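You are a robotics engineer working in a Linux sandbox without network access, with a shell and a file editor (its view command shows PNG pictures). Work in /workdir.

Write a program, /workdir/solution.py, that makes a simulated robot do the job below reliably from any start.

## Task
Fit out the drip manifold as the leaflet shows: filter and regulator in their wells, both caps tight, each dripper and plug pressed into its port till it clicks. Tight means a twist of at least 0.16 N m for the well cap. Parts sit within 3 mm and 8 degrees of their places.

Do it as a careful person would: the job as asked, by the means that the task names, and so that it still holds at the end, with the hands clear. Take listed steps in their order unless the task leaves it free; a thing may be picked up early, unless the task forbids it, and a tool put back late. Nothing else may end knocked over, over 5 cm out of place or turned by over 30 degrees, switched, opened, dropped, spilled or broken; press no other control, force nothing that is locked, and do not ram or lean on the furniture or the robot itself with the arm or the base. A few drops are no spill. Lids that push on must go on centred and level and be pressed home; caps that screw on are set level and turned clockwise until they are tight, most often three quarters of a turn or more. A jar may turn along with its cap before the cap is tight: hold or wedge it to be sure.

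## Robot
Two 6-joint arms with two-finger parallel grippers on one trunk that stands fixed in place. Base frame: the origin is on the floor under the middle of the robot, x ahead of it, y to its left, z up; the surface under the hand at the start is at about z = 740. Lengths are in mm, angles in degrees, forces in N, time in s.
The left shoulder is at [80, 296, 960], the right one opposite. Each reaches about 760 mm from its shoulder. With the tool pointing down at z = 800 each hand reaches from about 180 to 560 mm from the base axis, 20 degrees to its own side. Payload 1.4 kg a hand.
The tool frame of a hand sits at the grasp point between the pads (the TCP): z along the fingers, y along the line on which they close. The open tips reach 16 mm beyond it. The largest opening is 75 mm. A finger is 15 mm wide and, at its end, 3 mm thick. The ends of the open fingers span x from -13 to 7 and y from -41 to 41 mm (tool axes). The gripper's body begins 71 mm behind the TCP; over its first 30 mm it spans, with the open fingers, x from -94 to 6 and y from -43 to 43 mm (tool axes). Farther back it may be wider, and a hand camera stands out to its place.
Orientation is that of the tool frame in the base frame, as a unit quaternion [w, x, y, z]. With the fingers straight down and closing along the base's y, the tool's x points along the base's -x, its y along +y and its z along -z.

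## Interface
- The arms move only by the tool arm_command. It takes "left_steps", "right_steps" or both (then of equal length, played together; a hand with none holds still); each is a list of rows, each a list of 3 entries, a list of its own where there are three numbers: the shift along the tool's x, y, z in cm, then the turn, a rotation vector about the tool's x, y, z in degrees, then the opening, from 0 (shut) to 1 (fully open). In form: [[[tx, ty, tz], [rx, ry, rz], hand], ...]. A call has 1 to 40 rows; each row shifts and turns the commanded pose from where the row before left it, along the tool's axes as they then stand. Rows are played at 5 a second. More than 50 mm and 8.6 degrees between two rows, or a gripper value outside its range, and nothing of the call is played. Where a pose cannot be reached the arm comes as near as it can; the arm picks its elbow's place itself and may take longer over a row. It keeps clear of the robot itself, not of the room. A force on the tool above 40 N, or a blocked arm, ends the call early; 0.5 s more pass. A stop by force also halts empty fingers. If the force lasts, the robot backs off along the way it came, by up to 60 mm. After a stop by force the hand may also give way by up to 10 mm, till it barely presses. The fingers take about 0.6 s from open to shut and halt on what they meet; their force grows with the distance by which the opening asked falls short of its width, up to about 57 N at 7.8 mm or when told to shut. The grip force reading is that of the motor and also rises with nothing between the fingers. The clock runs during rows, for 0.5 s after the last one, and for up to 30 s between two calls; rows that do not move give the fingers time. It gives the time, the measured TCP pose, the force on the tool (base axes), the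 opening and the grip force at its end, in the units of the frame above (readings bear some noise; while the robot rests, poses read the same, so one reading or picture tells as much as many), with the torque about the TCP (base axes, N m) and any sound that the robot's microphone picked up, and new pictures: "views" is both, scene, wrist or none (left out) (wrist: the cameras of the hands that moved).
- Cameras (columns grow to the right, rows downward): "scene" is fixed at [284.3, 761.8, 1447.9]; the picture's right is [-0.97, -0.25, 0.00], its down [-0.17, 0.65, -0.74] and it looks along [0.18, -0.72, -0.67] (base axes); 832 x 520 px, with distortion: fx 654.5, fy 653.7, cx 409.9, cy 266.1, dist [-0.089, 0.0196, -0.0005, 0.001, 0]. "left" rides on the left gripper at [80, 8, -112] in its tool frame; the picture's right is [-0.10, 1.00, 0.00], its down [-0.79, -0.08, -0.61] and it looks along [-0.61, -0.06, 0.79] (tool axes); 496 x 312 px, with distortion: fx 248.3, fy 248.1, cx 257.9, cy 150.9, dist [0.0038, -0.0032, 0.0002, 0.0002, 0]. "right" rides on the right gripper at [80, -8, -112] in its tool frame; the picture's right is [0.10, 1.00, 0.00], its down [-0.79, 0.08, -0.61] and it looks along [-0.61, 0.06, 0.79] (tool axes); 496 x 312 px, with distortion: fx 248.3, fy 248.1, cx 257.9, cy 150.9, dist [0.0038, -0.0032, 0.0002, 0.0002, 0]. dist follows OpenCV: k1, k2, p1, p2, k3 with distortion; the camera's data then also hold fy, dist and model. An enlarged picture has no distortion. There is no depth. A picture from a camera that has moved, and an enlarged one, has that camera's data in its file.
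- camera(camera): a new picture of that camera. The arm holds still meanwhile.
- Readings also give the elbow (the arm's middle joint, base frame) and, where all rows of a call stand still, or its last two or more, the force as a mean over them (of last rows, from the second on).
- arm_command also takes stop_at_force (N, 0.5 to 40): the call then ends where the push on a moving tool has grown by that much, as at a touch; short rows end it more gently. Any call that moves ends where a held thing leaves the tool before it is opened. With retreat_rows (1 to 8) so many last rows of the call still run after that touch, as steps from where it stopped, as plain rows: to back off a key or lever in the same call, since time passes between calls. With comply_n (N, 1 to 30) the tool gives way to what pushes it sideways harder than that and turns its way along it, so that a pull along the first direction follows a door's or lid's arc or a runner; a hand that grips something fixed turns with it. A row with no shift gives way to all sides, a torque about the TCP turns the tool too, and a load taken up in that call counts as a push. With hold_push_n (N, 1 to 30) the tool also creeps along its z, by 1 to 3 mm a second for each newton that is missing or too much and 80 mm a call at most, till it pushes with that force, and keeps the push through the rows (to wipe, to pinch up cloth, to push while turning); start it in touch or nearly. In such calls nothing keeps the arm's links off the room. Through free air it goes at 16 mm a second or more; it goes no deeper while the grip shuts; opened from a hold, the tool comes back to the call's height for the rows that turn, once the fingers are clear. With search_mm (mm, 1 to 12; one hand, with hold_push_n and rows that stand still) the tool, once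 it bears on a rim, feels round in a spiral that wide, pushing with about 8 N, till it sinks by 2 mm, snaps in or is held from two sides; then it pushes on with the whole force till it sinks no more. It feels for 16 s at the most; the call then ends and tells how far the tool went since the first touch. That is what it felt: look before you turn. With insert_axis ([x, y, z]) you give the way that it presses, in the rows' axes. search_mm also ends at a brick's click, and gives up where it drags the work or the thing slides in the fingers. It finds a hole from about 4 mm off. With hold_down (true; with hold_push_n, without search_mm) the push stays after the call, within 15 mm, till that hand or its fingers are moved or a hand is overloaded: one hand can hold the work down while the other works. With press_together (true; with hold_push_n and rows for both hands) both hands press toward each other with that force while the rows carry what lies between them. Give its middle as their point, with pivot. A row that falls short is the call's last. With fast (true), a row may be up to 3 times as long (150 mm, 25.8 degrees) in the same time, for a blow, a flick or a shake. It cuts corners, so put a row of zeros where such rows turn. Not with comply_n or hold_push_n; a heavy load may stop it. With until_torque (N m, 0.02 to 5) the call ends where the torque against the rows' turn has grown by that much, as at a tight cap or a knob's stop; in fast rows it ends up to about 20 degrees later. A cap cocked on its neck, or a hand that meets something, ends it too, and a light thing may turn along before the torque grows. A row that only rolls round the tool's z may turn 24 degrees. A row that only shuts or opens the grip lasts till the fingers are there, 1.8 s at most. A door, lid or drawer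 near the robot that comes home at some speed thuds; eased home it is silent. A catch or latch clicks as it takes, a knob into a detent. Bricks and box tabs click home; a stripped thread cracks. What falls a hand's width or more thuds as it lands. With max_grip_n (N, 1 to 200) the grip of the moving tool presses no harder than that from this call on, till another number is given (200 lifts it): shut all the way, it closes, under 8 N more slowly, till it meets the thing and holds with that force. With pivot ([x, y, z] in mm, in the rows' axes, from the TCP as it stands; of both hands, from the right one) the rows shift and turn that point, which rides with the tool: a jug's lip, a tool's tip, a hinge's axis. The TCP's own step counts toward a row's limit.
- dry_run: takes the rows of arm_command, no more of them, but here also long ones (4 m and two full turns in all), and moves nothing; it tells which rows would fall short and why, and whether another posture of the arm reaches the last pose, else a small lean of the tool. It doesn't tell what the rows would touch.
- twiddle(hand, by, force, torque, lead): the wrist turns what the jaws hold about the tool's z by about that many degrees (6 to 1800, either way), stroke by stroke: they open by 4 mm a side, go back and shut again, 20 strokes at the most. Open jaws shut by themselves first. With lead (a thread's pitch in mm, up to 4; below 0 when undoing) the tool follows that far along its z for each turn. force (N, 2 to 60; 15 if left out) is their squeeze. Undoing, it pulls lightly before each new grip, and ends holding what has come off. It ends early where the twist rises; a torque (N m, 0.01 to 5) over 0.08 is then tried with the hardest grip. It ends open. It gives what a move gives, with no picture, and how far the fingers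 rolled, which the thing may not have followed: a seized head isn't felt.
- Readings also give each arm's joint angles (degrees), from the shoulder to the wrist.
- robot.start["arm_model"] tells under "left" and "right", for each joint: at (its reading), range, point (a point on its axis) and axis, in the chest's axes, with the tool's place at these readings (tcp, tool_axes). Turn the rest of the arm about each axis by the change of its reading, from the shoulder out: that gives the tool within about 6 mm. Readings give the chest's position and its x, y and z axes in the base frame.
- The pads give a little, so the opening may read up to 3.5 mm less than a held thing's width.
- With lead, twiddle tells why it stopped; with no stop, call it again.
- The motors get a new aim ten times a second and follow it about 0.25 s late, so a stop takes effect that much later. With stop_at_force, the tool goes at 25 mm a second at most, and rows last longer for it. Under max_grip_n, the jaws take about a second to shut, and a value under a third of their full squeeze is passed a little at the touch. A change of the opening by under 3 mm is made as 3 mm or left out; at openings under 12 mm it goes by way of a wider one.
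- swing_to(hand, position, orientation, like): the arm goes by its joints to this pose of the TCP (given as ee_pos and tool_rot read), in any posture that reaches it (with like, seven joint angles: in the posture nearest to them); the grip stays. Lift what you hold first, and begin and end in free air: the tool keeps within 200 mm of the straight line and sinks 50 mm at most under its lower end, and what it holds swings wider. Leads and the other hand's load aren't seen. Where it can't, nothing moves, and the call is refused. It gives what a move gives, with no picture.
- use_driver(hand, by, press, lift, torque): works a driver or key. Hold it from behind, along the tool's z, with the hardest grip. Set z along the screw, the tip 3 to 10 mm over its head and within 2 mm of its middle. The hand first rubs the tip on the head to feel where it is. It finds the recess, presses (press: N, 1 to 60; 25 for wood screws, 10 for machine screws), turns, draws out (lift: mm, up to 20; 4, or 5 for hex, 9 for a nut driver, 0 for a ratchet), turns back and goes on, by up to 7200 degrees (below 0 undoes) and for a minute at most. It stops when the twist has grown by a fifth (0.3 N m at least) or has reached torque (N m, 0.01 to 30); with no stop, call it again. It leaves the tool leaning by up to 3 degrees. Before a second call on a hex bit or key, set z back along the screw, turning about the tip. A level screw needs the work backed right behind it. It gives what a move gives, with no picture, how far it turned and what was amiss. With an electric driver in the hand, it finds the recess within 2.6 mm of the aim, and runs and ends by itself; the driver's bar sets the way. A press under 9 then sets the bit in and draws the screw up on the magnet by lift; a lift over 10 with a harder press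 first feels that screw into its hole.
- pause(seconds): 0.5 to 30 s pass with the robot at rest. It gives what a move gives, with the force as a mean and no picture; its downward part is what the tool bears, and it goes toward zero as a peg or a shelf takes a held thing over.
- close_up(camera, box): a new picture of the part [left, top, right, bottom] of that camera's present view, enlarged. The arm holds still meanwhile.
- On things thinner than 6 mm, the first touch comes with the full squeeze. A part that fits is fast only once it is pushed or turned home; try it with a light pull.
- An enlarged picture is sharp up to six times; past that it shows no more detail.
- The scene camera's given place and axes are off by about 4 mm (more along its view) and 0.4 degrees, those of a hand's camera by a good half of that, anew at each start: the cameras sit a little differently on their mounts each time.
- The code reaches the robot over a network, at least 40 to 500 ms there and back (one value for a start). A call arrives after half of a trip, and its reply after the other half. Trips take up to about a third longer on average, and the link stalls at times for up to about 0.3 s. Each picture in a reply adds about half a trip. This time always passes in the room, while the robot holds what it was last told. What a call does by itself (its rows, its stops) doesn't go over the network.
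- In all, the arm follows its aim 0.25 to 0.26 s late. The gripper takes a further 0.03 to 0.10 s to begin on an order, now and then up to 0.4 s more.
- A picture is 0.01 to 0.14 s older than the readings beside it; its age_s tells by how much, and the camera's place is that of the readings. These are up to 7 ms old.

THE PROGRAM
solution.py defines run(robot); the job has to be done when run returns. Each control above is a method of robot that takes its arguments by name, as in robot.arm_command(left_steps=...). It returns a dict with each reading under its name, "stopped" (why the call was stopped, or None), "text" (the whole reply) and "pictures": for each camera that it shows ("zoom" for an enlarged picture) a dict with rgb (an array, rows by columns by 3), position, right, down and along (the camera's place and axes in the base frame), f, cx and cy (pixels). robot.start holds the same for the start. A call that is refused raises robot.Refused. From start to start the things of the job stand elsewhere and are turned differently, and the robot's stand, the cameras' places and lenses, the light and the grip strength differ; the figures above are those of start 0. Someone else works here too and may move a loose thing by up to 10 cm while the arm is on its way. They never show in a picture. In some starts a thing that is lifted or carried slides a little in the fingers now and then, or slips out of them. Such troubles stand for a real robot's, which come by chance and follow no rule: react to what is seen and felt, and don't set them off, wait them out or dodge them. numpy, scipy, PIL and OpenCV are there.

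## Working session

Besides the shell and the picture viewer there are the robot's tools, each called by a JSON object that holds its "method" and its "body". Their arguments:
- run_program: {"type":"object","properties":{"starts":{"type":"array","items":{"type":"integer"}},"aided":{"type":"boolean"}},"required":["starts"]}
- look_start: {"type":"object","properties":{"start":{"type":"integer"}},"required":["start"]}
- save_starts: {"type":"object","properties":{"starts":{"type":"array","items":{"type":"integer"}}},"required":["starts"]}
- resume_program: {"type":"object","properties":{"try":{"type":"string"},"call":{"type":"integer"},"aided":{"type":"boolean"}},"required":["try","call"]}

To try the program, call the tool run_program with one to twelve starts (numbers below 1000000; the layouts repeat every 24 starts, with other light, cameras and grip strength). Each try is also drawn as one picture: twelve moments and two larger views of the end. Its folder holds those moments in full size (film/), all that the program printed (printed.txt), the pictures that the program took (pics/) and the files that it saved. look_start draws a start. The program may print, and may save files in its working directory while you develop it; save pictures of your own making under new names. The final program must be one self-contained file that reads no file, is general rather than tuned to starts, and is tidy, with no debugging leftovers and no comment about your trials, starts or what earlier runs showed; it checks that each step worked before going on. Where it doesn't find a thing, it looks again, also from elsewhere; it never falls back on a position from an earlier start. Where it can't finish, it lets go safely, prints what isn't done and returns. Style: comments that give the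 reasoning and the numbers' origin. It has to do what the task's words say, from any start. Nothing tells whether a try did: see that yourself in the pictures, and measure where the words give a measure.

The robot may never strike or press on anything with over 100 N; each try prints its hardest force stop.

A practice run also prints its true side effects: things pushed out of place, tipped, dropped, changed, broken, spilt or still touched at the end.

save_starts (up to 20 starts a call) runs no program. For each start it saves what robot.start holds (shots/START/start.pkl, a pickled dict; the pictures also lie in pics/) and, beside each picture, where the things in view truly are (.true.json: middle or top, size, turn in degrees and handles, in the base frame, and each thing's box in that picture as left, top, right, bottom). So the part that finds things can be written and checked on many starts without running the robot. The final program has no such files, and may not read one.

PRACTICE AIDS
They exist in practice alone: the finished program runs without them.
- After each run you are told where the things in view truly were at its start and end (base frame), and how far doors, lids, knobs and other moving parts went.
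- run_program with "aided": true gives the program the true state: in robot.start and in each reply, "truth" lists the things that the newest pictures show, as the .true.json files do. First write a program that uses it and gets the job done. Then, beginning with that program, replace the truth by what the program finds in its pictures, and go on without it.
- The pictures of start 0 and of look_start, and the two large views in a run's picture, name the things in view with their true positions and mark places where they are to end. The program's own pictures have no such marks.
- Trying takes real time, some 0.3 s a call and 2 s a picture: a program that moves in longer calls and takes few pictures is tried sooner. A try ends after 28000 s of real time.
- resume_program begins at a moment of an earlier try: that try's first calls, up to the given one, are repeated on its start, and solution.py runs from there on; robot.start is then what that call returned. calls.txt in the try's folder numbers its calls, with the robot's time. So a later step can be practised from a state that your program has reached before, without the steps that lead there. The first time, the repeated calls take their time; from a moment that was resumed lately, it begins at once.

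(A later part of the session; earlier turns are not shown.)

```bash
cd /workdir && cat src/75_hands.py src/80_job.py
```

```text
# --------------------------------------------------------------------------------------
# The hands' work. Each step checks its own outcome and raises a Setback where it failed.
# --------------------------------------------------------------------------------------

# Where to try for a port, in mm from where it is seen: away from the camera, which is the unsure
# direction, and across. The port's chamfer takes a barb from 2 mm off.
SEARCH = [(0, 0), (0, 0), (2, 0), (-2, 0), (0, 0), (0, 1.7), (0, -1.7), (4, 0), (-4, 0), (2, 1.7), (-2, -1.7), (2, -1.7), (-2, 1.7)]
THREAD_PITCH, THREAD_LENGTH = 3.0, 9.0      # mm, from how a cap sinks as it is turned
# 0.16 N m are asked for. The rest covers the wrist's friction, which wavers by 0.1 N m; the pads slip at 0.9.
TIGHT = 0.45


class Hands:
    def __init__(self, place, eyes):
        self.place, self.eyes = place, eyes

    def come_over(self, arm, tool, height=HOVER):
        arm.local = np.eye(4)
        self.place.travel(arm, arm.solve(raised(tool, height))[0])

    def close_round(self, arm, tool, force=200):
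        """Down over a part, with a halt above it to line up, and shut: gently first, so that it isn't flicked away."""
        if arm.tool[2, 3] > tool[2, 3] + 25:
            arm.move(raised(tool, 22), 8)
            arm.settle(raised(tool, 22), 2.0)
        arm.move(tool, 5)
        arm.settle(tool, 1.3)
        arm.set_fingers(0, min(force, 25))
        arm.set_fingers(0, force)

    def let_go(self, arm):
        """Unwind the joints first, or the hand would spring when the fingers open."""
        arm.follow([arm.joints] * 2, touching=True)
        arm.held = None
        arm.set_fingers(arm.width + 12)
        arm.move(raised(arm.tool, HOVER), 10)
        arm.reset_aim()

    def pick_up(self, part, hold):
        arm = hold.arm
        arm.opening = hold.opening
        self.come_over(arm, hold.tool)
        # Close to the board, what counts is the place of the part and the fingers against the board's.
        if Body(MANIFOLD, self.place.manifold).distance(part.middle[None], 99)[0] < 30:
            self.eyes.correct_near(arm, part.middle)
        tool = self.eyes.look_again(arm, part) @ hold.tool
        if self.place.room(arm, np.array([tool, raised(tool, 22)]), hold.opening, [part]).min() < -3:
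            raise Setback(f"the {part.kind.name} lies otherwise than it seemed")
        self.close_round(arm, tool, 25 if hold.grip.skew else 200)
        grip = inv(arm.tool) @ part.place
        arm.held, arm.grip = part, pose((0, hold.grip.pose[1, 3] - grip[1, 3], 0)) @ grip
        self.taken_at = arm.tool
        arm.move(raised(arm.tool, HOVER), 10)
        self.eyes.check_hold(arm)

    def hold_for(self, arm, goal):
        """How to set the held part at a goal, as it now sits in the fingers."""
        return hold_to_set(self.place, arm, arm.held, goal, Grip(1, arm.grip, arm.width + 1, None, None))

    def set_down(self, arm, goal=None):
        """Lay the held part on the bench: at a goal, else at any free place, else where it came from."""
        part, hold = arm.held, NO_HOLD if goal is None else self.hold_for(arm, goal)
        if not hold.merit:
            hold = max((self.hold_for(arm, goal) for goal in free_places(self.place, part)), key=lambda hold: hold.merit)
        tool = hold.tool if hold.merit else raised(self.taken_at, 3)
        self.come_over(arm, tool)
        arm.move(raised(tool, 8), 10)
        arm.settle(raised(tool, 8), 3.0)
        arm.move(raised(tool, -3), 4, touching=True)
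        part.place = raised(tool, -3) @ arm.grip
        self.let_go(arm)
        self.eyes.look_again(arm, part)

    def shift(self, plan):
        self.pick_up(plan.part, plan.take)
        self.set_down(plan.take.arm, plan.goal)

    def rake(self, stroke):
        """Reach over a part with shut fingers, bear on it lightly and draw it along."""
        arm, part = stroke.arm, stroke.part
        arm.opening = RAKE_OPENING
        self.come_over(arm, stroke.start)
        part_was = part.middle
        self.eyes.look_again(arm, part)
        if norm(part.middle - part_was) > 12:
            raise Setback(f"the {part.kind.name} lies otherwise than it seemed")
        start, end = (pose(part.middle - part_was) @ tool for tool in (stroke.start, stroke.end))
        arm.move(raised(start, 15), 8)
        arm.settle(raised(start, 15), 2.0)
        arm.move(start, 4, touching=True)
        arm.move(end, 4, touching=True)
        part.place = blend(start, end, 0.8) @ inv(start) @ part.place      # it slips a little under the fingers
        arm.move(raised(end, HOVER), 10)
        self.eyes.look_again(arm, part)

    def line_up(self, arm, seat):
        """Bring the held part 10 mm above a seat's mouth and measure both with the same camera.
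        Gives the tool pose at which the part is in the seat."""
        for _ in range(3):
            hold = self.hold_for(arm, seat.rest)
            if not hold.merit:
                break
            self.come_over(arm, hold.tool, seat.depth + 30)
            arm.move(raised(hold.tool, seat.depth + 10), 8)
            seen = self.eyes.check_hold(arm)
            now = hold.tool @ arm.grip
            if seen and angle(now[:3, 2], UP) < 3:
                self.eyes.correct_near(arm, seat.mouth)
                return pose(seat.rest[:3, 3] - now[:3, 3]) @ about(now[:3, 3], align(now[:3, 2], UP)) @ hold.tool
        raise Setback(f"the {arm.held.kind.name} sits badly in the fingers")

    def insert(self, arm, seat):
        """Set the held part into its seat with a light hand, and let go once it is seen to be caught there."""
        def sunk():
            return seat.mouth[2] - (arm.tool @ arm.grip)[2, 3]

        clicks = arm.clicks
        for i, offset in enumerate(SEARCH):
            if i % 4 == 0:
                tool = self.line_up(arm, seat)
            aside = rot(z=heading(seat.mouth - (tool @ arm.mount)[:3, 3])) @ (*offset, 0)
            # On the last millimetres only the shoulder moves, so no other joint can jerk the part aside.
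            down = np.eye(6)[1] / -jacobian(arm.side, arm.joints)[2, 1]
            hover = arm.tool_at(arm.solve(pose(aside + seat.depth * UP) @ tool)[0] - 3 * down)
            arm.move(hover, 8)
            arm.settle(hover, 0.8, arm.grip[:3, 3])
            arm.follow([arm.joints + (more - sunk()) * down for more in (0, 2, 4)], push=1.5)
            # A cap sinks too little for its entry to be felt.
            if sunk() > 3 or seat.kind is CAP:
                for push in (3, 6):
                    if sunk() < seat.depth - 1:
                        arm.move(pose(aside) @ tool, 5, push=push)
                # The links bend and the part may slide, so only a look tells how deep it is.
                arm.follow([arm.joints], push=1.5)
                self.eyes.check_hold(arm)
                self.eyes.correct_near(arm, seat.mouth)
                if sunk() > seat.catch:
                    seat.part, seat.fast = arm.held, seat.clicks and arm.clicks > clicks
                    seat.part.place = raised(seat.rest, seat.depth - sunk())
                    return self.let_go(arm)
                arm.move(raised(arm.tool, sunk() + 20), 8, touching=True)
                tool = self.line_up(arm, seat)
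        raise Setback(f"the {seat.kind.name} doesn't go in")

    def confirm(self, arm, seat):
        if not self.eyes.sits_right(arm, seat):
            raise Setback(f"the {seat.kind.name} doesn't seem to sit right")

    def press(self, seat):
        """Press a part home with the shut fingertips, on a dripper to both sides of its nozzle. At a lean of
        12 degrees the wrist is right above them and doesn't give way."""
        solid, tips = seat.kind.solid, (5, 0, 16)
        face = solid.z[solid.r > 0.75 * seat.kind.radius].max()
        ways = [Grip(1 - abs(lean - 12) / 50, pose(tips, pointing(0, lean).T) @ pose(-(face + 2.5) * UP), 2, lean, 0)
                for lean in range(6, 37, 6)]
        hold = best_take(self.place, seat.part, seat.home, dict.fromkeys(self.place.arms, ways))
        if not hold.merit:
            raise Setback(f"no hand gets above the {seat.kind.name}")
        arm, clicks = hold.arm, hold.arm.clicks
        arm.opening = 40
        self.come_over(arm, raised(hold.tool, seat.height))
        self.confirm(arm, seat)
        arm.opening = hold.opening
        self.close_round(arm, raised(hold.tool, seat.height), 15)
        home = raised(arm.tool, hold.tool[2, 3] - arm.tool[2, 3] - 2.5)
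        # A fit takes up to 25 N. At a reading of 40 N the robot would back off.
        for push in range(6, 39 if seat.clicks else 27, 4):
            if arm.clicks > clicks or arm.tool[2, 3] < home[2, 3] - 12 or norm(arm.reply[arm.side + "_force"]) > 33:
                break
            arm.move(raised(home, min(0, arm.tool[2, 3] - home[2, 3] - 1)), 5, push=push)
        self.let_go(arm)
        if seat.clicks and arm.clicks == clicks:
            raise Setback(f"the {seat.kind.name} didn't click")
        seat.fast = seat.clicks
        self.confirm(arm, seat)

    def plan_stroke(self, seat):
        """The arm and its poses, 3 degrees apart, for the longest clockwise stroke round a cap.
        At a lean of 15 degrees the wrist is right above the cap and hardly moves."""
        strokes = []
        for arm in self.place.arms:
            for lean in range(10, 41, 5):
                tools = np.array([pose(seat.home[:3, 3] + 22 * UP, pointing(-turn, lean)) for turn in range(0, 720, 3)])
                joints, spare = arm.solve(tools)
                clear = (self.place.room(arm, tools, 62, [seat.part]) > 3) & (spare > 4) & (joints[:, 2] > 42)
                runs = np.split(tools, np.flatnonzero(~clear | (np.diff(joints[:, 5], prepend=0) < 0)))
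                stroke = max(runs, key=len)[1:]
                strokes.append((len(stroke) * (1 - abs(lean - 15) / 50), arm, stroke))
        return max(strokes, key=lambda choice: choice[0])[1:]

    def screw(self, seat):
        """Turn a cap clockwise, stroke by stroke, till it resists."""
        arm, stroke = self.plan_stroke(seat)
        arm.opening = 62
        self.come_over(arm, raised(stroke[-1], THREAD_LENGTH))
        self.confirm(arm, seat)
        height, twists = seat.height, []
        arm.move(raised(stroke[-1], height + 3), 8)
        while not seat.fast and height > -THREAD_LENGTH / 2:
            arm.set_fingers(62)
            back = arm.solve(raised(stroke[::3], max(height, 0) + 2))[0][::-1]
            arm.follow(back)
            # What the wrist reads while it turns in free air is its own friction.
            arm.follow(back[-2:-1])
            twists.append(arm.reply[arm.side + "_moment"][2])
            self.close_round(arm, raised(stroke[3], max(height, 0)))
            if abs(arm.width - 2 * CAP.radius) > 5:
                break
            start, turn, twist = arm.tool, 0, 0
            while turn < 3 * (len(stroke) - 4) and not seat.fast:
                # The twist rises over the last 20 degrees, so steps of 12 can't pass it by.
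                turn = min(turn + (12 if twist < 0.12 else 2), 3 * (len(stroke) - 4))
                arm.move(raised(about(seat.mouth, rot(z=-turn)) @ start, -THREAD_PITCH * turn / 360), 16, push=3)
                twist = arm.reply[arm.side + "_moment"][2] - np.median(twists)
                seat.fast = twist > TIGHT
            height -= THREAD_PITCH * turn / 360
            arm.follow([arm.joints], touching=True)
        seat.part.place = seat.home if seat.fast else seat.rest
        self.let_go(arm)
        if not seat.fast:
            raise Setback("a cap doesn't get tight")
        self.confirm(arm, seat)

    def recover(self):
        """After a setback: hands empty and in free air."""
        for arm in self.place.arms:
            if arm.held is None and arm.opening == 0:
                arm.set_fingers(arm.width + 12)
            if arm.stopped:
                arm.back_off()
            elif self.place.room(arm, arm.tool[None], arm.width)[0] < 8:
                arm.move(raised(arm.tool, HOVER), 10)
            if arm.held is not None:
                self.eyes.check_hold(arm)
                self.set_down(arm)


# --------------------------------------------------------------------------------------
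# The job.
# --------------------------------------------------------------------------------------

# The leaflet's steps in their order. Its view from above and the labels on the board give the
# ports, which are counted from the wells.
STEPS = [(FILTER, [FILTER_WELL]), (REGULATOR, [REGULATOR_WELL]), (CAP, [FILTER_WELL, REGULATOR_WELL]),
         (RED_DRIPPER, [NEAR_PORTS[0], FAR_PORTS[2]]), (GREEN_DRIPPER, [FAR_PORTS[0], NEAR_PORTS[3]]),
         (BLUE_DRIPPER, [NEAR_PORTS[1], FAR_PORTS[3]]), (PLUG, [FAR_PORTS[1], NEAR_PORTS[2]])]


class Seat:
    """Where a part belongs: its pose when it is home, and at rest when it has only been set in. It is
    caught once its foot is some way past the mouth. A cap's way is too short to tell that for sure."""

    def __init__(self, kind, spot, manifold):
        self.kind, self.part, self.fast, self.done = kind, None, False, False
        self.in_well, self.clicks = kind in (FILTER, REGULATOR), spot in NEAR_PORTS + FAR_PORTS
        mouth, home, proud, self.catch = ((WELL_TOP, 25.5, 6.0, 7.0) if self.in_well else
                                          (PORT_TOP, 40.5, 1.2, 4.0) if self.clicks else (WELL_TOP, 54.0, THREAD_LENGTH, -0.5))
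        self.home, self.rest = (manifold @ pose((*spot, height)) for height in (home, home + proud))
        self.mouth, self.depth = apply(manifold, (*spot, mouth)), mouth - home - proud

    @property
    def height(self):
        """How far above home its part was last seen."""
        return (self.part.place - self.home)[2, 3]


class Job:
    def __init__(self, robot):
        self.place = Workplace(robot)
        self.eyes = Eyes(self.place)
        self.hands = Hands(self.place, self.eyes)
        self.troubles, self.seats = (Setback, robot.Refused), []

    def inspect(self, seat):
        """Look at a seat from up to three sides. A part that none of them shows rightly in it counts as loose again."""
        for arm in self.eyes.face(seat.mouth + 10 * UP, 220, slant=45, count=3):
            if self.eyes.sits_right(arm, seat):
                return
        part, seat.part, seat.fast = seat.part, None, False
        self.eyes.lose(part, "isn't in its seat")

    def loose(self, kind):
        return [part for part in self.place.parts if part.kind is kind and all(seat.part is not part for seat in self.seats)]

    def make_handier(self, choices, least=0.0):
        """Move one of some parts, each with its grips for its seat, to where it is easier to take: by
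        carrying it or by raking it. Tells whether there was a way with more than the least merit."""
        ways = [way for part, for_seat in choices
                for way in (plan_shifting(self.place, part, for_seat), plan_raking(self.place, part))]
        way = max(ways, key=lambda way: way.merit)
        if way.merit > least:
            (self.hands.rake if isinstance(way, Stroke) else self.hands.shift)(way)
        return way.merit > least

    def gather(self):
        """Bring nearer each part that no hand would get at once the manifold is full."""
        self.eyes.seek(KINDS)
        for part in 2 * self.place.parts:       # one stroke of the rake may not be enough
            full = copy(self.place)
            full.parts = [part] + [Part(seat.kind, seat.home) for seat in self.seats
                                   if KINDS.index(seat.kind) < KINDS.index(part.kind)]
            if best_take(full, part, part.place, dict.fromkeys(full.arms, grips(part.kind))).merit < 0.3:
                seat = next(seat for seat in self.seats if seat.kind is part.kind)
                self.make_handier([(part, grips_at_seat(full, part, seat.rest))])

    def fetch(self, seats):
        """Bring a part to one of some seats, or to a place from which it can be brought there."""
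        place, kind = self.place, seats[0].kind
        self.eyes.seek([kind])
        if not self.loose(kind):
            raise Setback(f"no {kind.name} is to be seen")
        pairs = [(part, seat, grips_at_seat(place, part, seat.rest)) for part in self.loose(kind) for seat in seats]
        take, part, seat = max(((best_take(place, part, part.place, choices), part, seat) for part, seat, choices in pairs),
                               key=lambda choice: choice[0].merit)
        if take.merit < 0.35 and self.make_handier([pair[::2] for pair in pairs[::len(seats)]], take.merit):
            return
        if not take.merit:
            self.eyes.lose(part, "seems to lie where no hand gets at it")
        self.hands.pick_up(part, take)
        self.hands.insert(take.arm, seat)

    def finish(self, seat):
        """Make a part fast that has been set in. The filter and the regulator only need that where they sit tight."""
        if seat.fast or seat.in_well:
            self.inspect(seat)
        if not (seat.fast or seat.in_well and seat.height < 1.5):
            (self.hands.screw if seat.kind is CAP else self.hands.press)(seat)
        seat.done = seat.fast or seat.height < 2

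    def fill(self, seats):
        """Do one of the leaflet's steps. What was begun before a setback is first looked at afresh."""
        for seat in seats:
            if seat.part is not None and not seat.done:
                self.inspect(seat)
        for _ in range(12):     # a part takes two rounds, and one more each time it is shifted
            left = sorted((seat for seat in seats if not seat.done), key=lambda seat: seat.part is None)
            if not left:
                return
            if left[0].part is None:
                self.fetch(left)
            else:
                self.finish(left[0])
        raise Setback(f"the work on the {seats[0].kind.name} doesn't get on")

    def persist(self, step, *arguments):
        """Do a step, starting it afresh after each setback, till the same one has come a fourth time."""
        setbacks = []
        while True:
            try:
                self.hands.recover()
                return step(*arguments)
            except self.troubles as trouble:
                setbacks.append(str(trouble))
                if len(setbacks) > 12 or setbacks.count(str(trouble)) > 3:
                    raise
                print("Trying again:", trouble)

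    def do(self):
        self.persist(self.eyes.get_bearings)
        self.seats = [Seat(kind, spot, self.place.manifold) for kind, spots in STEPS for spot in spots]
        with suppress(*self.troubles):
            self.persist(self.gather)
        for kind, _ in STEPS:
            self.persist(self.fill, [seat for seat in self.seats if seat.kind is kind])

    def stand_clear(self):
        for arm in self.place.arms:
            with suppress(*self.troubles):
                self.persist(self.place.park, arm)


def run(robot):
    job = Job(robot)
    try:
        job.do()
    except job.troubles as trouble:
        print("Giving up:", trouble)
    job.stand_clear()
    left = [seat.kind.name for seat in job.seats if not seat.done] if job.seats else ["all parts"]
    print("Not fitted: " + ", ".join(left) if left else "All parts are fitted.")
```

```bash
cd /workdir && cat dev/trace.py dev/probe.py dev/x0.py; for s in 2 9 11; do echo == $s; tail -12 runs/024_start$s/log.txt | cut -c1-220; done
```

```text
# ---- development trace of the job
def _wrap(cls,name,pre=None,post=None):
    f=getattr(cls,name)
    def g(s,*a,**k):
        st=pre(s,*a,**k) if pre else None
        try: r=f(s,*a,**k)
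        except Setback as e:
            if not hasattr(e,'_l'): e._l=1;log('SETBACK in',name,':',e)
            raise
        if post: post(s,r,st,*a,**k)
        return r
    setattr(cls,name,g)
def _T(kind,near):
    T=[t for t in _TRUTH.get('t') or [] if t['name']==_KEY[kind.name]]
    if not T: return ''
    t=min(T,key=lambda t:norm(t['centre']-near));return 'TRUE %s y%.0f t%.0f'%(t['centre'],t['yaw'],t['tilt'])
def _hd(h): T=h.tool;return '%.2f %s L%.0f sl%.0f g%s sk%s open%.0f q%s'%(h.merit,h.arm.side,np.degrees(np.arctan2(-T[2,0],-T[2,2])),np.degrees(np.arcsin(T[2,1])),h.grip.lean,h.grip.skew,h.opening,h.arm.solve(T)[0].round())
def _busy(kind): _TRUTH['busy']=_KEY[kind.name]
_wrap(Hands,'pick_up',lambda s,p,h:(_busy(p.kind),log('PICK',p.kind.name,p.middle.round(),_hd(h))),lambda s,r,st,p,h:log('  picked w %.1f/%.1f F %.0f'%(h.arm.width,h.grip.width,h.arm.reply[h.arm.side+'_gripper_force']),'vs plan',apply(h.arm.grip,p.kind.middle)-apply(h.grip.pose,p.kind.middle),'%.1f deg'%angle(h.arm.grip[:3,2],h.grip.pose[:3,2])))
_wrap(Hands,'set_down',lambda s,a,g=None:log('SET DOWN',None if g is None else g[:3,3].round()))
_SEAT=[None]
def _ins(s,a,seat): _SEAT[0]=seat;log('INSERT',seat.kind.name,seat.mouth[:2].round(),_hd(s.hold_for(a,seat.rest)) if s.hold_for(a,seat.rest).merit else 'NO HOLD');_TRIES[0]=0
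_TRIES=[0]
def _ins2(s,r,st,a,seat): _SEAT[0]=None;log('  inserted tries',_TRIES[0],'fast',seat.fast,_T(seat.kind,seat.mouth))
_wrap(Hands,'insert',_ins,_ins2)
def _fol(a,r,st,path,push=0,**k):
    if push and push!=3 or push and _SEAT[0]:
        e=''
        if _SEAT[0] and push<10: e=inv(pose(_SEAT[0].rest[:3,3]))@a.tool@a.grip;e='%s -> %s tilt %.1f %s'%(st.round(1),e[:3,3].round(1),angle(e[:3,2],UP),_T(_SEAT[0].kind,_SEAT[0].mouth));_TRIES[0]+=push==1.5 and len(path)>1
        log('  push',push,e or (apply(a.tool,[5,0,16])-_PS[0].home[:3,3]-UP*(55 if _PS[0].in_well else 25)).round(1),a.reply[a.side+'_force'])
    elif push: _TW.append(a.reply[a.side+'_moment'][2])
_TW=[]
_wrap(Arm,'follow',lambda a,*x,**k:(a.tool@a.grip-_SEAT[0].rest)[:3,3] if _SEAT[0] and a.grip is not None else np.zeros(3),_fol)
def _set(a,r,st,goal,within,point=(0,0,0)):
    if _CALLS[0]-st>5: log('  settle n',_CALLS[0]-st,within,apply(goal,point)-apply(a.tool,point),rotvec(goal@inv(a.tool)),'lags',a.lags.round(1).tolist())
_wrap(Arm,'settle',lambda *a,**k:_CALLS[0],_set)
_wrap(Hands,'press',lambda s,seat:(_SEAT.__setitem__(0,None),_PS.__setitem__(0,seat),log('PRESS',seat.kind.name)))
_PS=[None]
_wrap(Hands,'screw',lambda s,seat:(_SEAT.__setitem__(0,None),_TW.clear(),log('SCREW stroke',3*len(s.plan_stroke(seat)[1]))),lambda s,r,st,seat:log('  twists n',len(_TW),'median %.2f'%np.median(_TW),_TW[-12:]))
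_wrap(Hands,'recover',lambda s:_SEAT.__setitem__(0,None))
def _drift(a):
    d=(forward(a.side,a.read+a.lags.mean(0))[6]-forward(a.side,a.read)[6])[:3,3]
    if norm(d)>7: log('  drift',a.side,d.round())
_wrap(Arm,'reset_aim',_drift)
_LV=[None]
_wrap(Arm,'look',None,lambda a,r,st,*x:_LV.__setitem__(0,r))
def _truepose(s,kind,near):
    T=[t for t in _TRUTH.get('t') or [] if t['name']==_KEY[kind.name]]
    if not T or _W[0] is None: return None
    t=min(T,key=lambda t:norm(t['centre']-near));return apply(_W[0],t['centre']),t['tilt']
_W=[None]
def _ch(s,r,g,a):
    k=a.held.kind;keep('hand',_LV[0],kind=k.name,grip=g,others=s.place.things().moved(inv(a.tool)));P=a.tool@a.grip;m=apply(P,k.middle);t=_truepose(s,k,m)
    log('  inhand',r,'q %.2f'%_QH[0],'moved',(apply(a.grip,k.middle)-apply(g,k.middle)).round(1),'%.1f deg'%angle(a.grip[:3,2],g[:3,2]),'w %.1f'%a.width,'' if t is None else 'ERR %s %.0f'%((m-t[0]).round(1),angle(P[:3,2],UP)-t[1]),shot(_LV[0],k.at(a.grip),'hand'))
_wrap(Eyes,'check_hold',lambda s,a:a.grip,_ch)
_fh=fit_held_part;_QH=[0];_EV=[];_ev=evidence;_rf=refit;_RF=[None]
def fit_held_part(*a):
    r=_fh(*a);_QH[0]=r.quality;return r
def refit(*a):
    _RF[0]=_rf(*a);return _RF[0]
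def evidence(*a):
    e=_ev(*a);_EV.append((e,_RF[0]));return e
def _me(s,r,st,a,seat):
    ev,f=max(_EV,key=lambda x:x[0]);e=inv(seat.home)@f.place;keep('seat',_LV[0],kind=seat.kind.name,home=seat.home,others=s.place.things([seat.part]))
    log('  sits',r,seat.kind.name,'q %.2f e %.0f'%(f.quality,ev),e[:3,3].round(1),'tilt %.1f'%angle(e[:3,2],UP),_T(seat.kind,seat.mouth),shot(_LV[0],seat.kind.at(f.place),'seat'))
_wrap(Eyes,'sits_right',lambda *a:_EV.clear(),_me)
for _n in ('inspect','fetch','fill'): _wrap(Job,_n)
_wrap(Eyes,'seek',lambda s,k:s.missing() and log('SEEK',[k.name for k in s.missing()]))
_wrap(Hands,'rake',lambda s,r:(_busy(r.part.kind),log('RAKE',r.part.kind.name,r.part.middle.round(),'%.2f'%r.merit,r.arm.side,r.arm.solve(r.start)[0].round(),'lean %.0f'%angle(r.start[:3,2],-UP),(r.end-r.start)[:2,3].round())))
def _gb(s,r,st):
    log('BEARINGS missing',[k.name for k in s.missing()],'M',s.place.manifold[:2,3],'%.1f'%heading(s.place.manifold[:,0]))
    for a in s.place.arms: log('  arm',a.side,apply(a.base,shoulder(a.side))-shoulder(a.side),a.shift.round(),a.offsets.round(1))
    b=_TRUTH.get('seen',{}).get('dripper block')
    if b: _W[0]=s.place.manifold@inv(pose((*b[0][:2],740),rot(z=b[0][3]+90))@pose([-10,280,0]))
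_wrap(Eyes,'get_bearings',None,_gb)
_run=run
def run(robot):
    t0=_t.time()
    try: _run(spy(robot))
    except _Abort: print('ABORTED')
    log('END real %.0f s cpu %.0f s pics %d'%(_t.time()-t0,_t.process_time(),_PIC[0]))
# ---- development probe: logs and overlays
import time as _t, os as _os
_N=[0];_ROBOT=[None];_TRUTH={};_NOW=[0.]
def _draw(v,B,gap=1.):
    im=np.clip(v.rgb[:,:,::-1]*[118,135,145],0,255).astype(np.uint8).copy()
    if B.pieces:
        for u in v.project(B.edges(v.eye,gap)[0]):
            if abs(u).max()<3000: cv2.circle(im,tuple((u*16).astype(int)),8,(0,255,0),-1,cv2.LINE_AA,4)
    return im
def shot(v,B,tag,gap=1.):
    _N[0]+=1;cv2.imwrite('o%03d_%s.jpg'%(_N[0],tag.replace(' ','_')),_draw(v,B,gap));return 'o%03d'%_N[0]
def log(*a): print('%6.1f #%d'%(_NOW[0],_CALLS[0]),*a,file=_LOG,flush=True)
_PIC=[0];_LOG=None;_CALLS=[0]
_KEY={'red dripper':'red dripper','green dripper':'green dripper','blue dripper':'blue dripper','plug':'blanking plug','filter':'mesh filter','regulator':'pressure regulator','cap':'well cap'}
def truth_of(kind,place):
    if place is None: return ''
    m=apply(place,kind.middle);T=[t for t in _TRUTH.get('t') or [] if t['name']==_KEY[kind.name]]
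    s='at %s yaw %.0f tilt %.1f'%(m.round(1),heading(place[:,2]),angle(place[:3,2],UP))
    if T:
        t=min(T,key=lambda t:norm(t['centre']-m));s+=' | TRUE err %s yaw %s tilt %s'%((m-t['centre']).round(1),t['yaw'],t['tilt'])
    return s
class _Abort(BaseException): pass
class _Spy:
    def __init__(s,r): s._r=r;s.start=r.start;s.Refused=r.Refused
    def __getattr__(s,n):
        def f(**k):
            r=getattr(s._r,n)(**k);_CALLS[0]+=1;_NOW[0]=r.get('time',_NOW[0])
            if n=='close_up':_PIC[0]+=1
            if _PIC[0]>330 or _CALLS[0]>2200: raise _Abort
            if r.get('truth'):
                _TRUTH['t']=r['truth'];S=_TRUTH.setdefault('seen',{})
                for t in r['truth']:
                    key=(*t['centre'],t['yaw'],t['tilt']);L=S.setdefault(t['name'],[])
                    if key not in L:
                        if len(L)>=(2 if t['name'][:3] in 'red gre blu bla wel' else 1) and t['name']!=_TRUTH.get('busy'): log('   CHANGED',t['name'],key)
                        L.append(key)
            if n!='close_up':
                e=[x for x in extra(r) if x and not x.startswith('truth')]
                if e or r['stopped']: log('   <',n,r['stopped'] or '',e)
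            return r
        return f
def spy(robot):
    global _LOG
    _LOG=open('log.txt','w');return _Spy(robot)
_frp=fit_resting_part
def fit_resting_part(view,kind,near,others,*a,**k):
    keep('rest',view,kind=kind.name,near=near,others=others)
    p,q=_frp(view,kind,near,others,*a,**k)
    log('rest',kind.name,'q %.2f'%q,truth_of(kind,p),shot(view,kind.at(p) if p is not None else Body(),'rest_%s_%.2f'%(kind.name,q)))
    return Fit(p,q)
_sm=Eyes.sight_manifold
def _sight(s,view,freedom,*a,**k):
    p0=view.place;_Q[0]=0;ok=_sm(s,view,freedom,*a,**k);m=view.place@inv(p0)
    log('sight',ok,'q %.2f'%_Q[0],apply(m,freedom.pivot)-freedom.pivot,rotvec(m),shot(view,s.place.things(),'man_%.2f'%_Q[0],2.5));return ok
Eyes.sight_manifold=_sight
_fe=fit_edges;_Q=[0]
def fit_edges(*a,**k):
    r=_fe(*a,**k);_Q[0]=max(_Q[0],r[1]);return r
_vi=View.__init__
def _vinit(s,picture,place,bench,*a,**k):
    _vi(s,picture,place,bench,*a,**k);s._pic=picture['rgb'];s._bench=bench
View.__init__=_vinit
def keep(tag,v,**k):
    with open('views.pkl','ab') as f: pickle.dump(_plain(dict(k,tag=tag,n=_N[0]+1,pic=cv2.imencode('.png',v._pic)[1],bench=v._bench,place=v.place,cover=v.cover,f=v.f,cx=v.centre[0],cy=v.centre[1],truth=_TRUTH.get('t'))),f)
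def _plain(x):
    if isinstance(x,dict): return {k:_plain(v) for k,v in x.items()}
    if isinstance(x,Body): return ('Body',[(type(s).__name__,dict(c=s.hull.points,p=s.paint) if isinstance(s,Hull) else s.__dict__,pl) for s,pl in x.pieces])
    if isinstance(x,Freedom): return ('Freedom',x.__dict__)
    return x
import sys,pickle
np.set_printoptions(precision=2,suppress=True,linewidth=190)
def quiet(): sys.stdout=open('out.txt','w',buffering=1)
def extra(r): return [x for x in r['text'].split('\n') if not x.startswith(('left_','right_','chest','time')) and 'joints allow' not in x]
DOWN=np.diag([-1.,1,-1])
def toolR(az,tilt=0,roll=0): return rot(z=az)@rot(y=-tilt)@DOWN@rot(z=roll)
def jgo(a,q,speed=6):
    if np.ndim(q)==2:
        q,sp=a.solve(q);assert sp>-1,(q,sp)
    q0=a.joints;n=int(abs(q-q0).max()/speed*1.3)+2
    a.follow([q0+(q-q0)*(1-np.cos(np.pi*(i+1)/n))/2 for i in range(n)])
def park(a): jgo(a,np.array([85*OUTWARD[a.side],-5,105,70,0,0.]))
== 2
 580.7 #336   sits True cap q 0.80 e 108 [-0.2 -0.3  8.8] tilt 0.7 TRUE [480.0, -5.0, 819.0] y-172 t0 o064
 580.7 #336 SCREW stroke 225
 580.7 #336 SETBACK in screw : the left arm finds no clear way
 582.9 #338 sight True q 0.80 [ 0.71 -0.9   1.97] [ 0.18 -0.33 -0.03] o065
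 582.9 #338   sits True cap q 0.82 e 110 [-0.2 -0.4  8.8] tilt 0.8 TRUE [480.0, -5.0, 819.0] y-172 t0 o066
 582.9 #338 SCREW stroke 225
 582.9 #338 SETBACK in screw : the left arm finds no clear way
 585.1 #340 sight True q 0.79 [ 1.1  -1.33  2.13] [ 0.07 -0.35  0.04] o067
 585.1 #340   sits True cap q 0.84 e 117 [-0.  -0.3  8.8] tilt 0.6 TRUE [480.0, -5.0, 819.0] y-172 t0 o068
 585.1 #340 SCREW stroke 204
 585.1 #340 SETBACK in screw : the left arm finds no clear way
 595.9 #342 END real 519 s cpu 62 s pics 65
== 9
 338.5 #150   sits True cap q 0.90 e 115 [ 0.1 -0.1  8.7] tilt 0.7 TRUE [480.0, 18.0, 819.0] y15 t0 o054
 338.5 #150 SCREW stroke 222
 338.5 #150 SETBACK in screw : the left arm finds no clear way
 341.4 #152 sight True q 0.82 [ 0.95  0.37 -0.09] [0.04 0.09 0.18] o055
 341.4 #152   sits True cap q 0.81 e 105 [0.2 0.  8.9] tilt 0.7 TRUE [480.0, 18.0, 819.0] y15 t0 o056
 341.4 #152 SCREW stroke 222
 341.4 #152 SETBACK in screw : the left arm finds no clear way
 344.4 #154 sight True q 0.82 [0.44 0.83 0.3 ] [0.25 0.18 0.06] o057
 344.4 #154   sits True cap q 0.88 e 112 [ 0.1 -0.   8.8] tilt 0.6 TRUE [480.0, 18.0, 819.0] y15 t0 o058
 344.4 #154 SCREW stroke 222
 344.4 #154 SETBACK in screw : the left arm finds no clear way
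 355.8 #156 END real 340 s cpu 64 s pics 65
== 11
1110.5 #642   picked w 24.0/25.6 F 23 vs plan [-1.03  0.3  -1.71] 4.3 deg
1110.5 #642 SET DOWN [353.   8. 751.]
1123.3 #650 rest green dripper q 0.90 at [339.8  -2.  750.5] yaw -150 tilt 90.0 | TRUE err [ 0.8  5.  -0.5] yaw -61.0 tilt 90 o103
1123.3 #650 PICK green dripper [340.  -2. 750.] 0.74 left L-35 sl0 g55 sk0 open44 q[-69.  52.  96.  37.  34.  81.]
1123.3 #650 SETBACK in pick_up : the left arm finds no clear way
1123.3 #650 PICK green dripper [340.  -2. 750.] 0.74 left L-35 sl0 g55 sk0 open44 q[-69.  52.  96.  37.  34.  81.]
1123.3 #650 SETBACK in pick_up : the left arm finds no clear way
1123.3 #650 PICK green dripper [340.  -2. 750.] 0.74 left L-35 sl0 g55 sk0 open44 q[-69.  52.  96.  37.  34.  81.]
1123.3 #650 SETBACK in pick_up : the left arm finds no clear way
1123.3 #650 PICK green dripper [340.  -2. 750.] 0.74 left L-35 sl0 g55 sk0 open44 q[-69.  52.  96.  37.  34.  81.]
1123.3 #650 SETBACK in pick_up : the left arm finds no clear way
1141.7 #652 END real 879 s cpu 106 s pics 99
```

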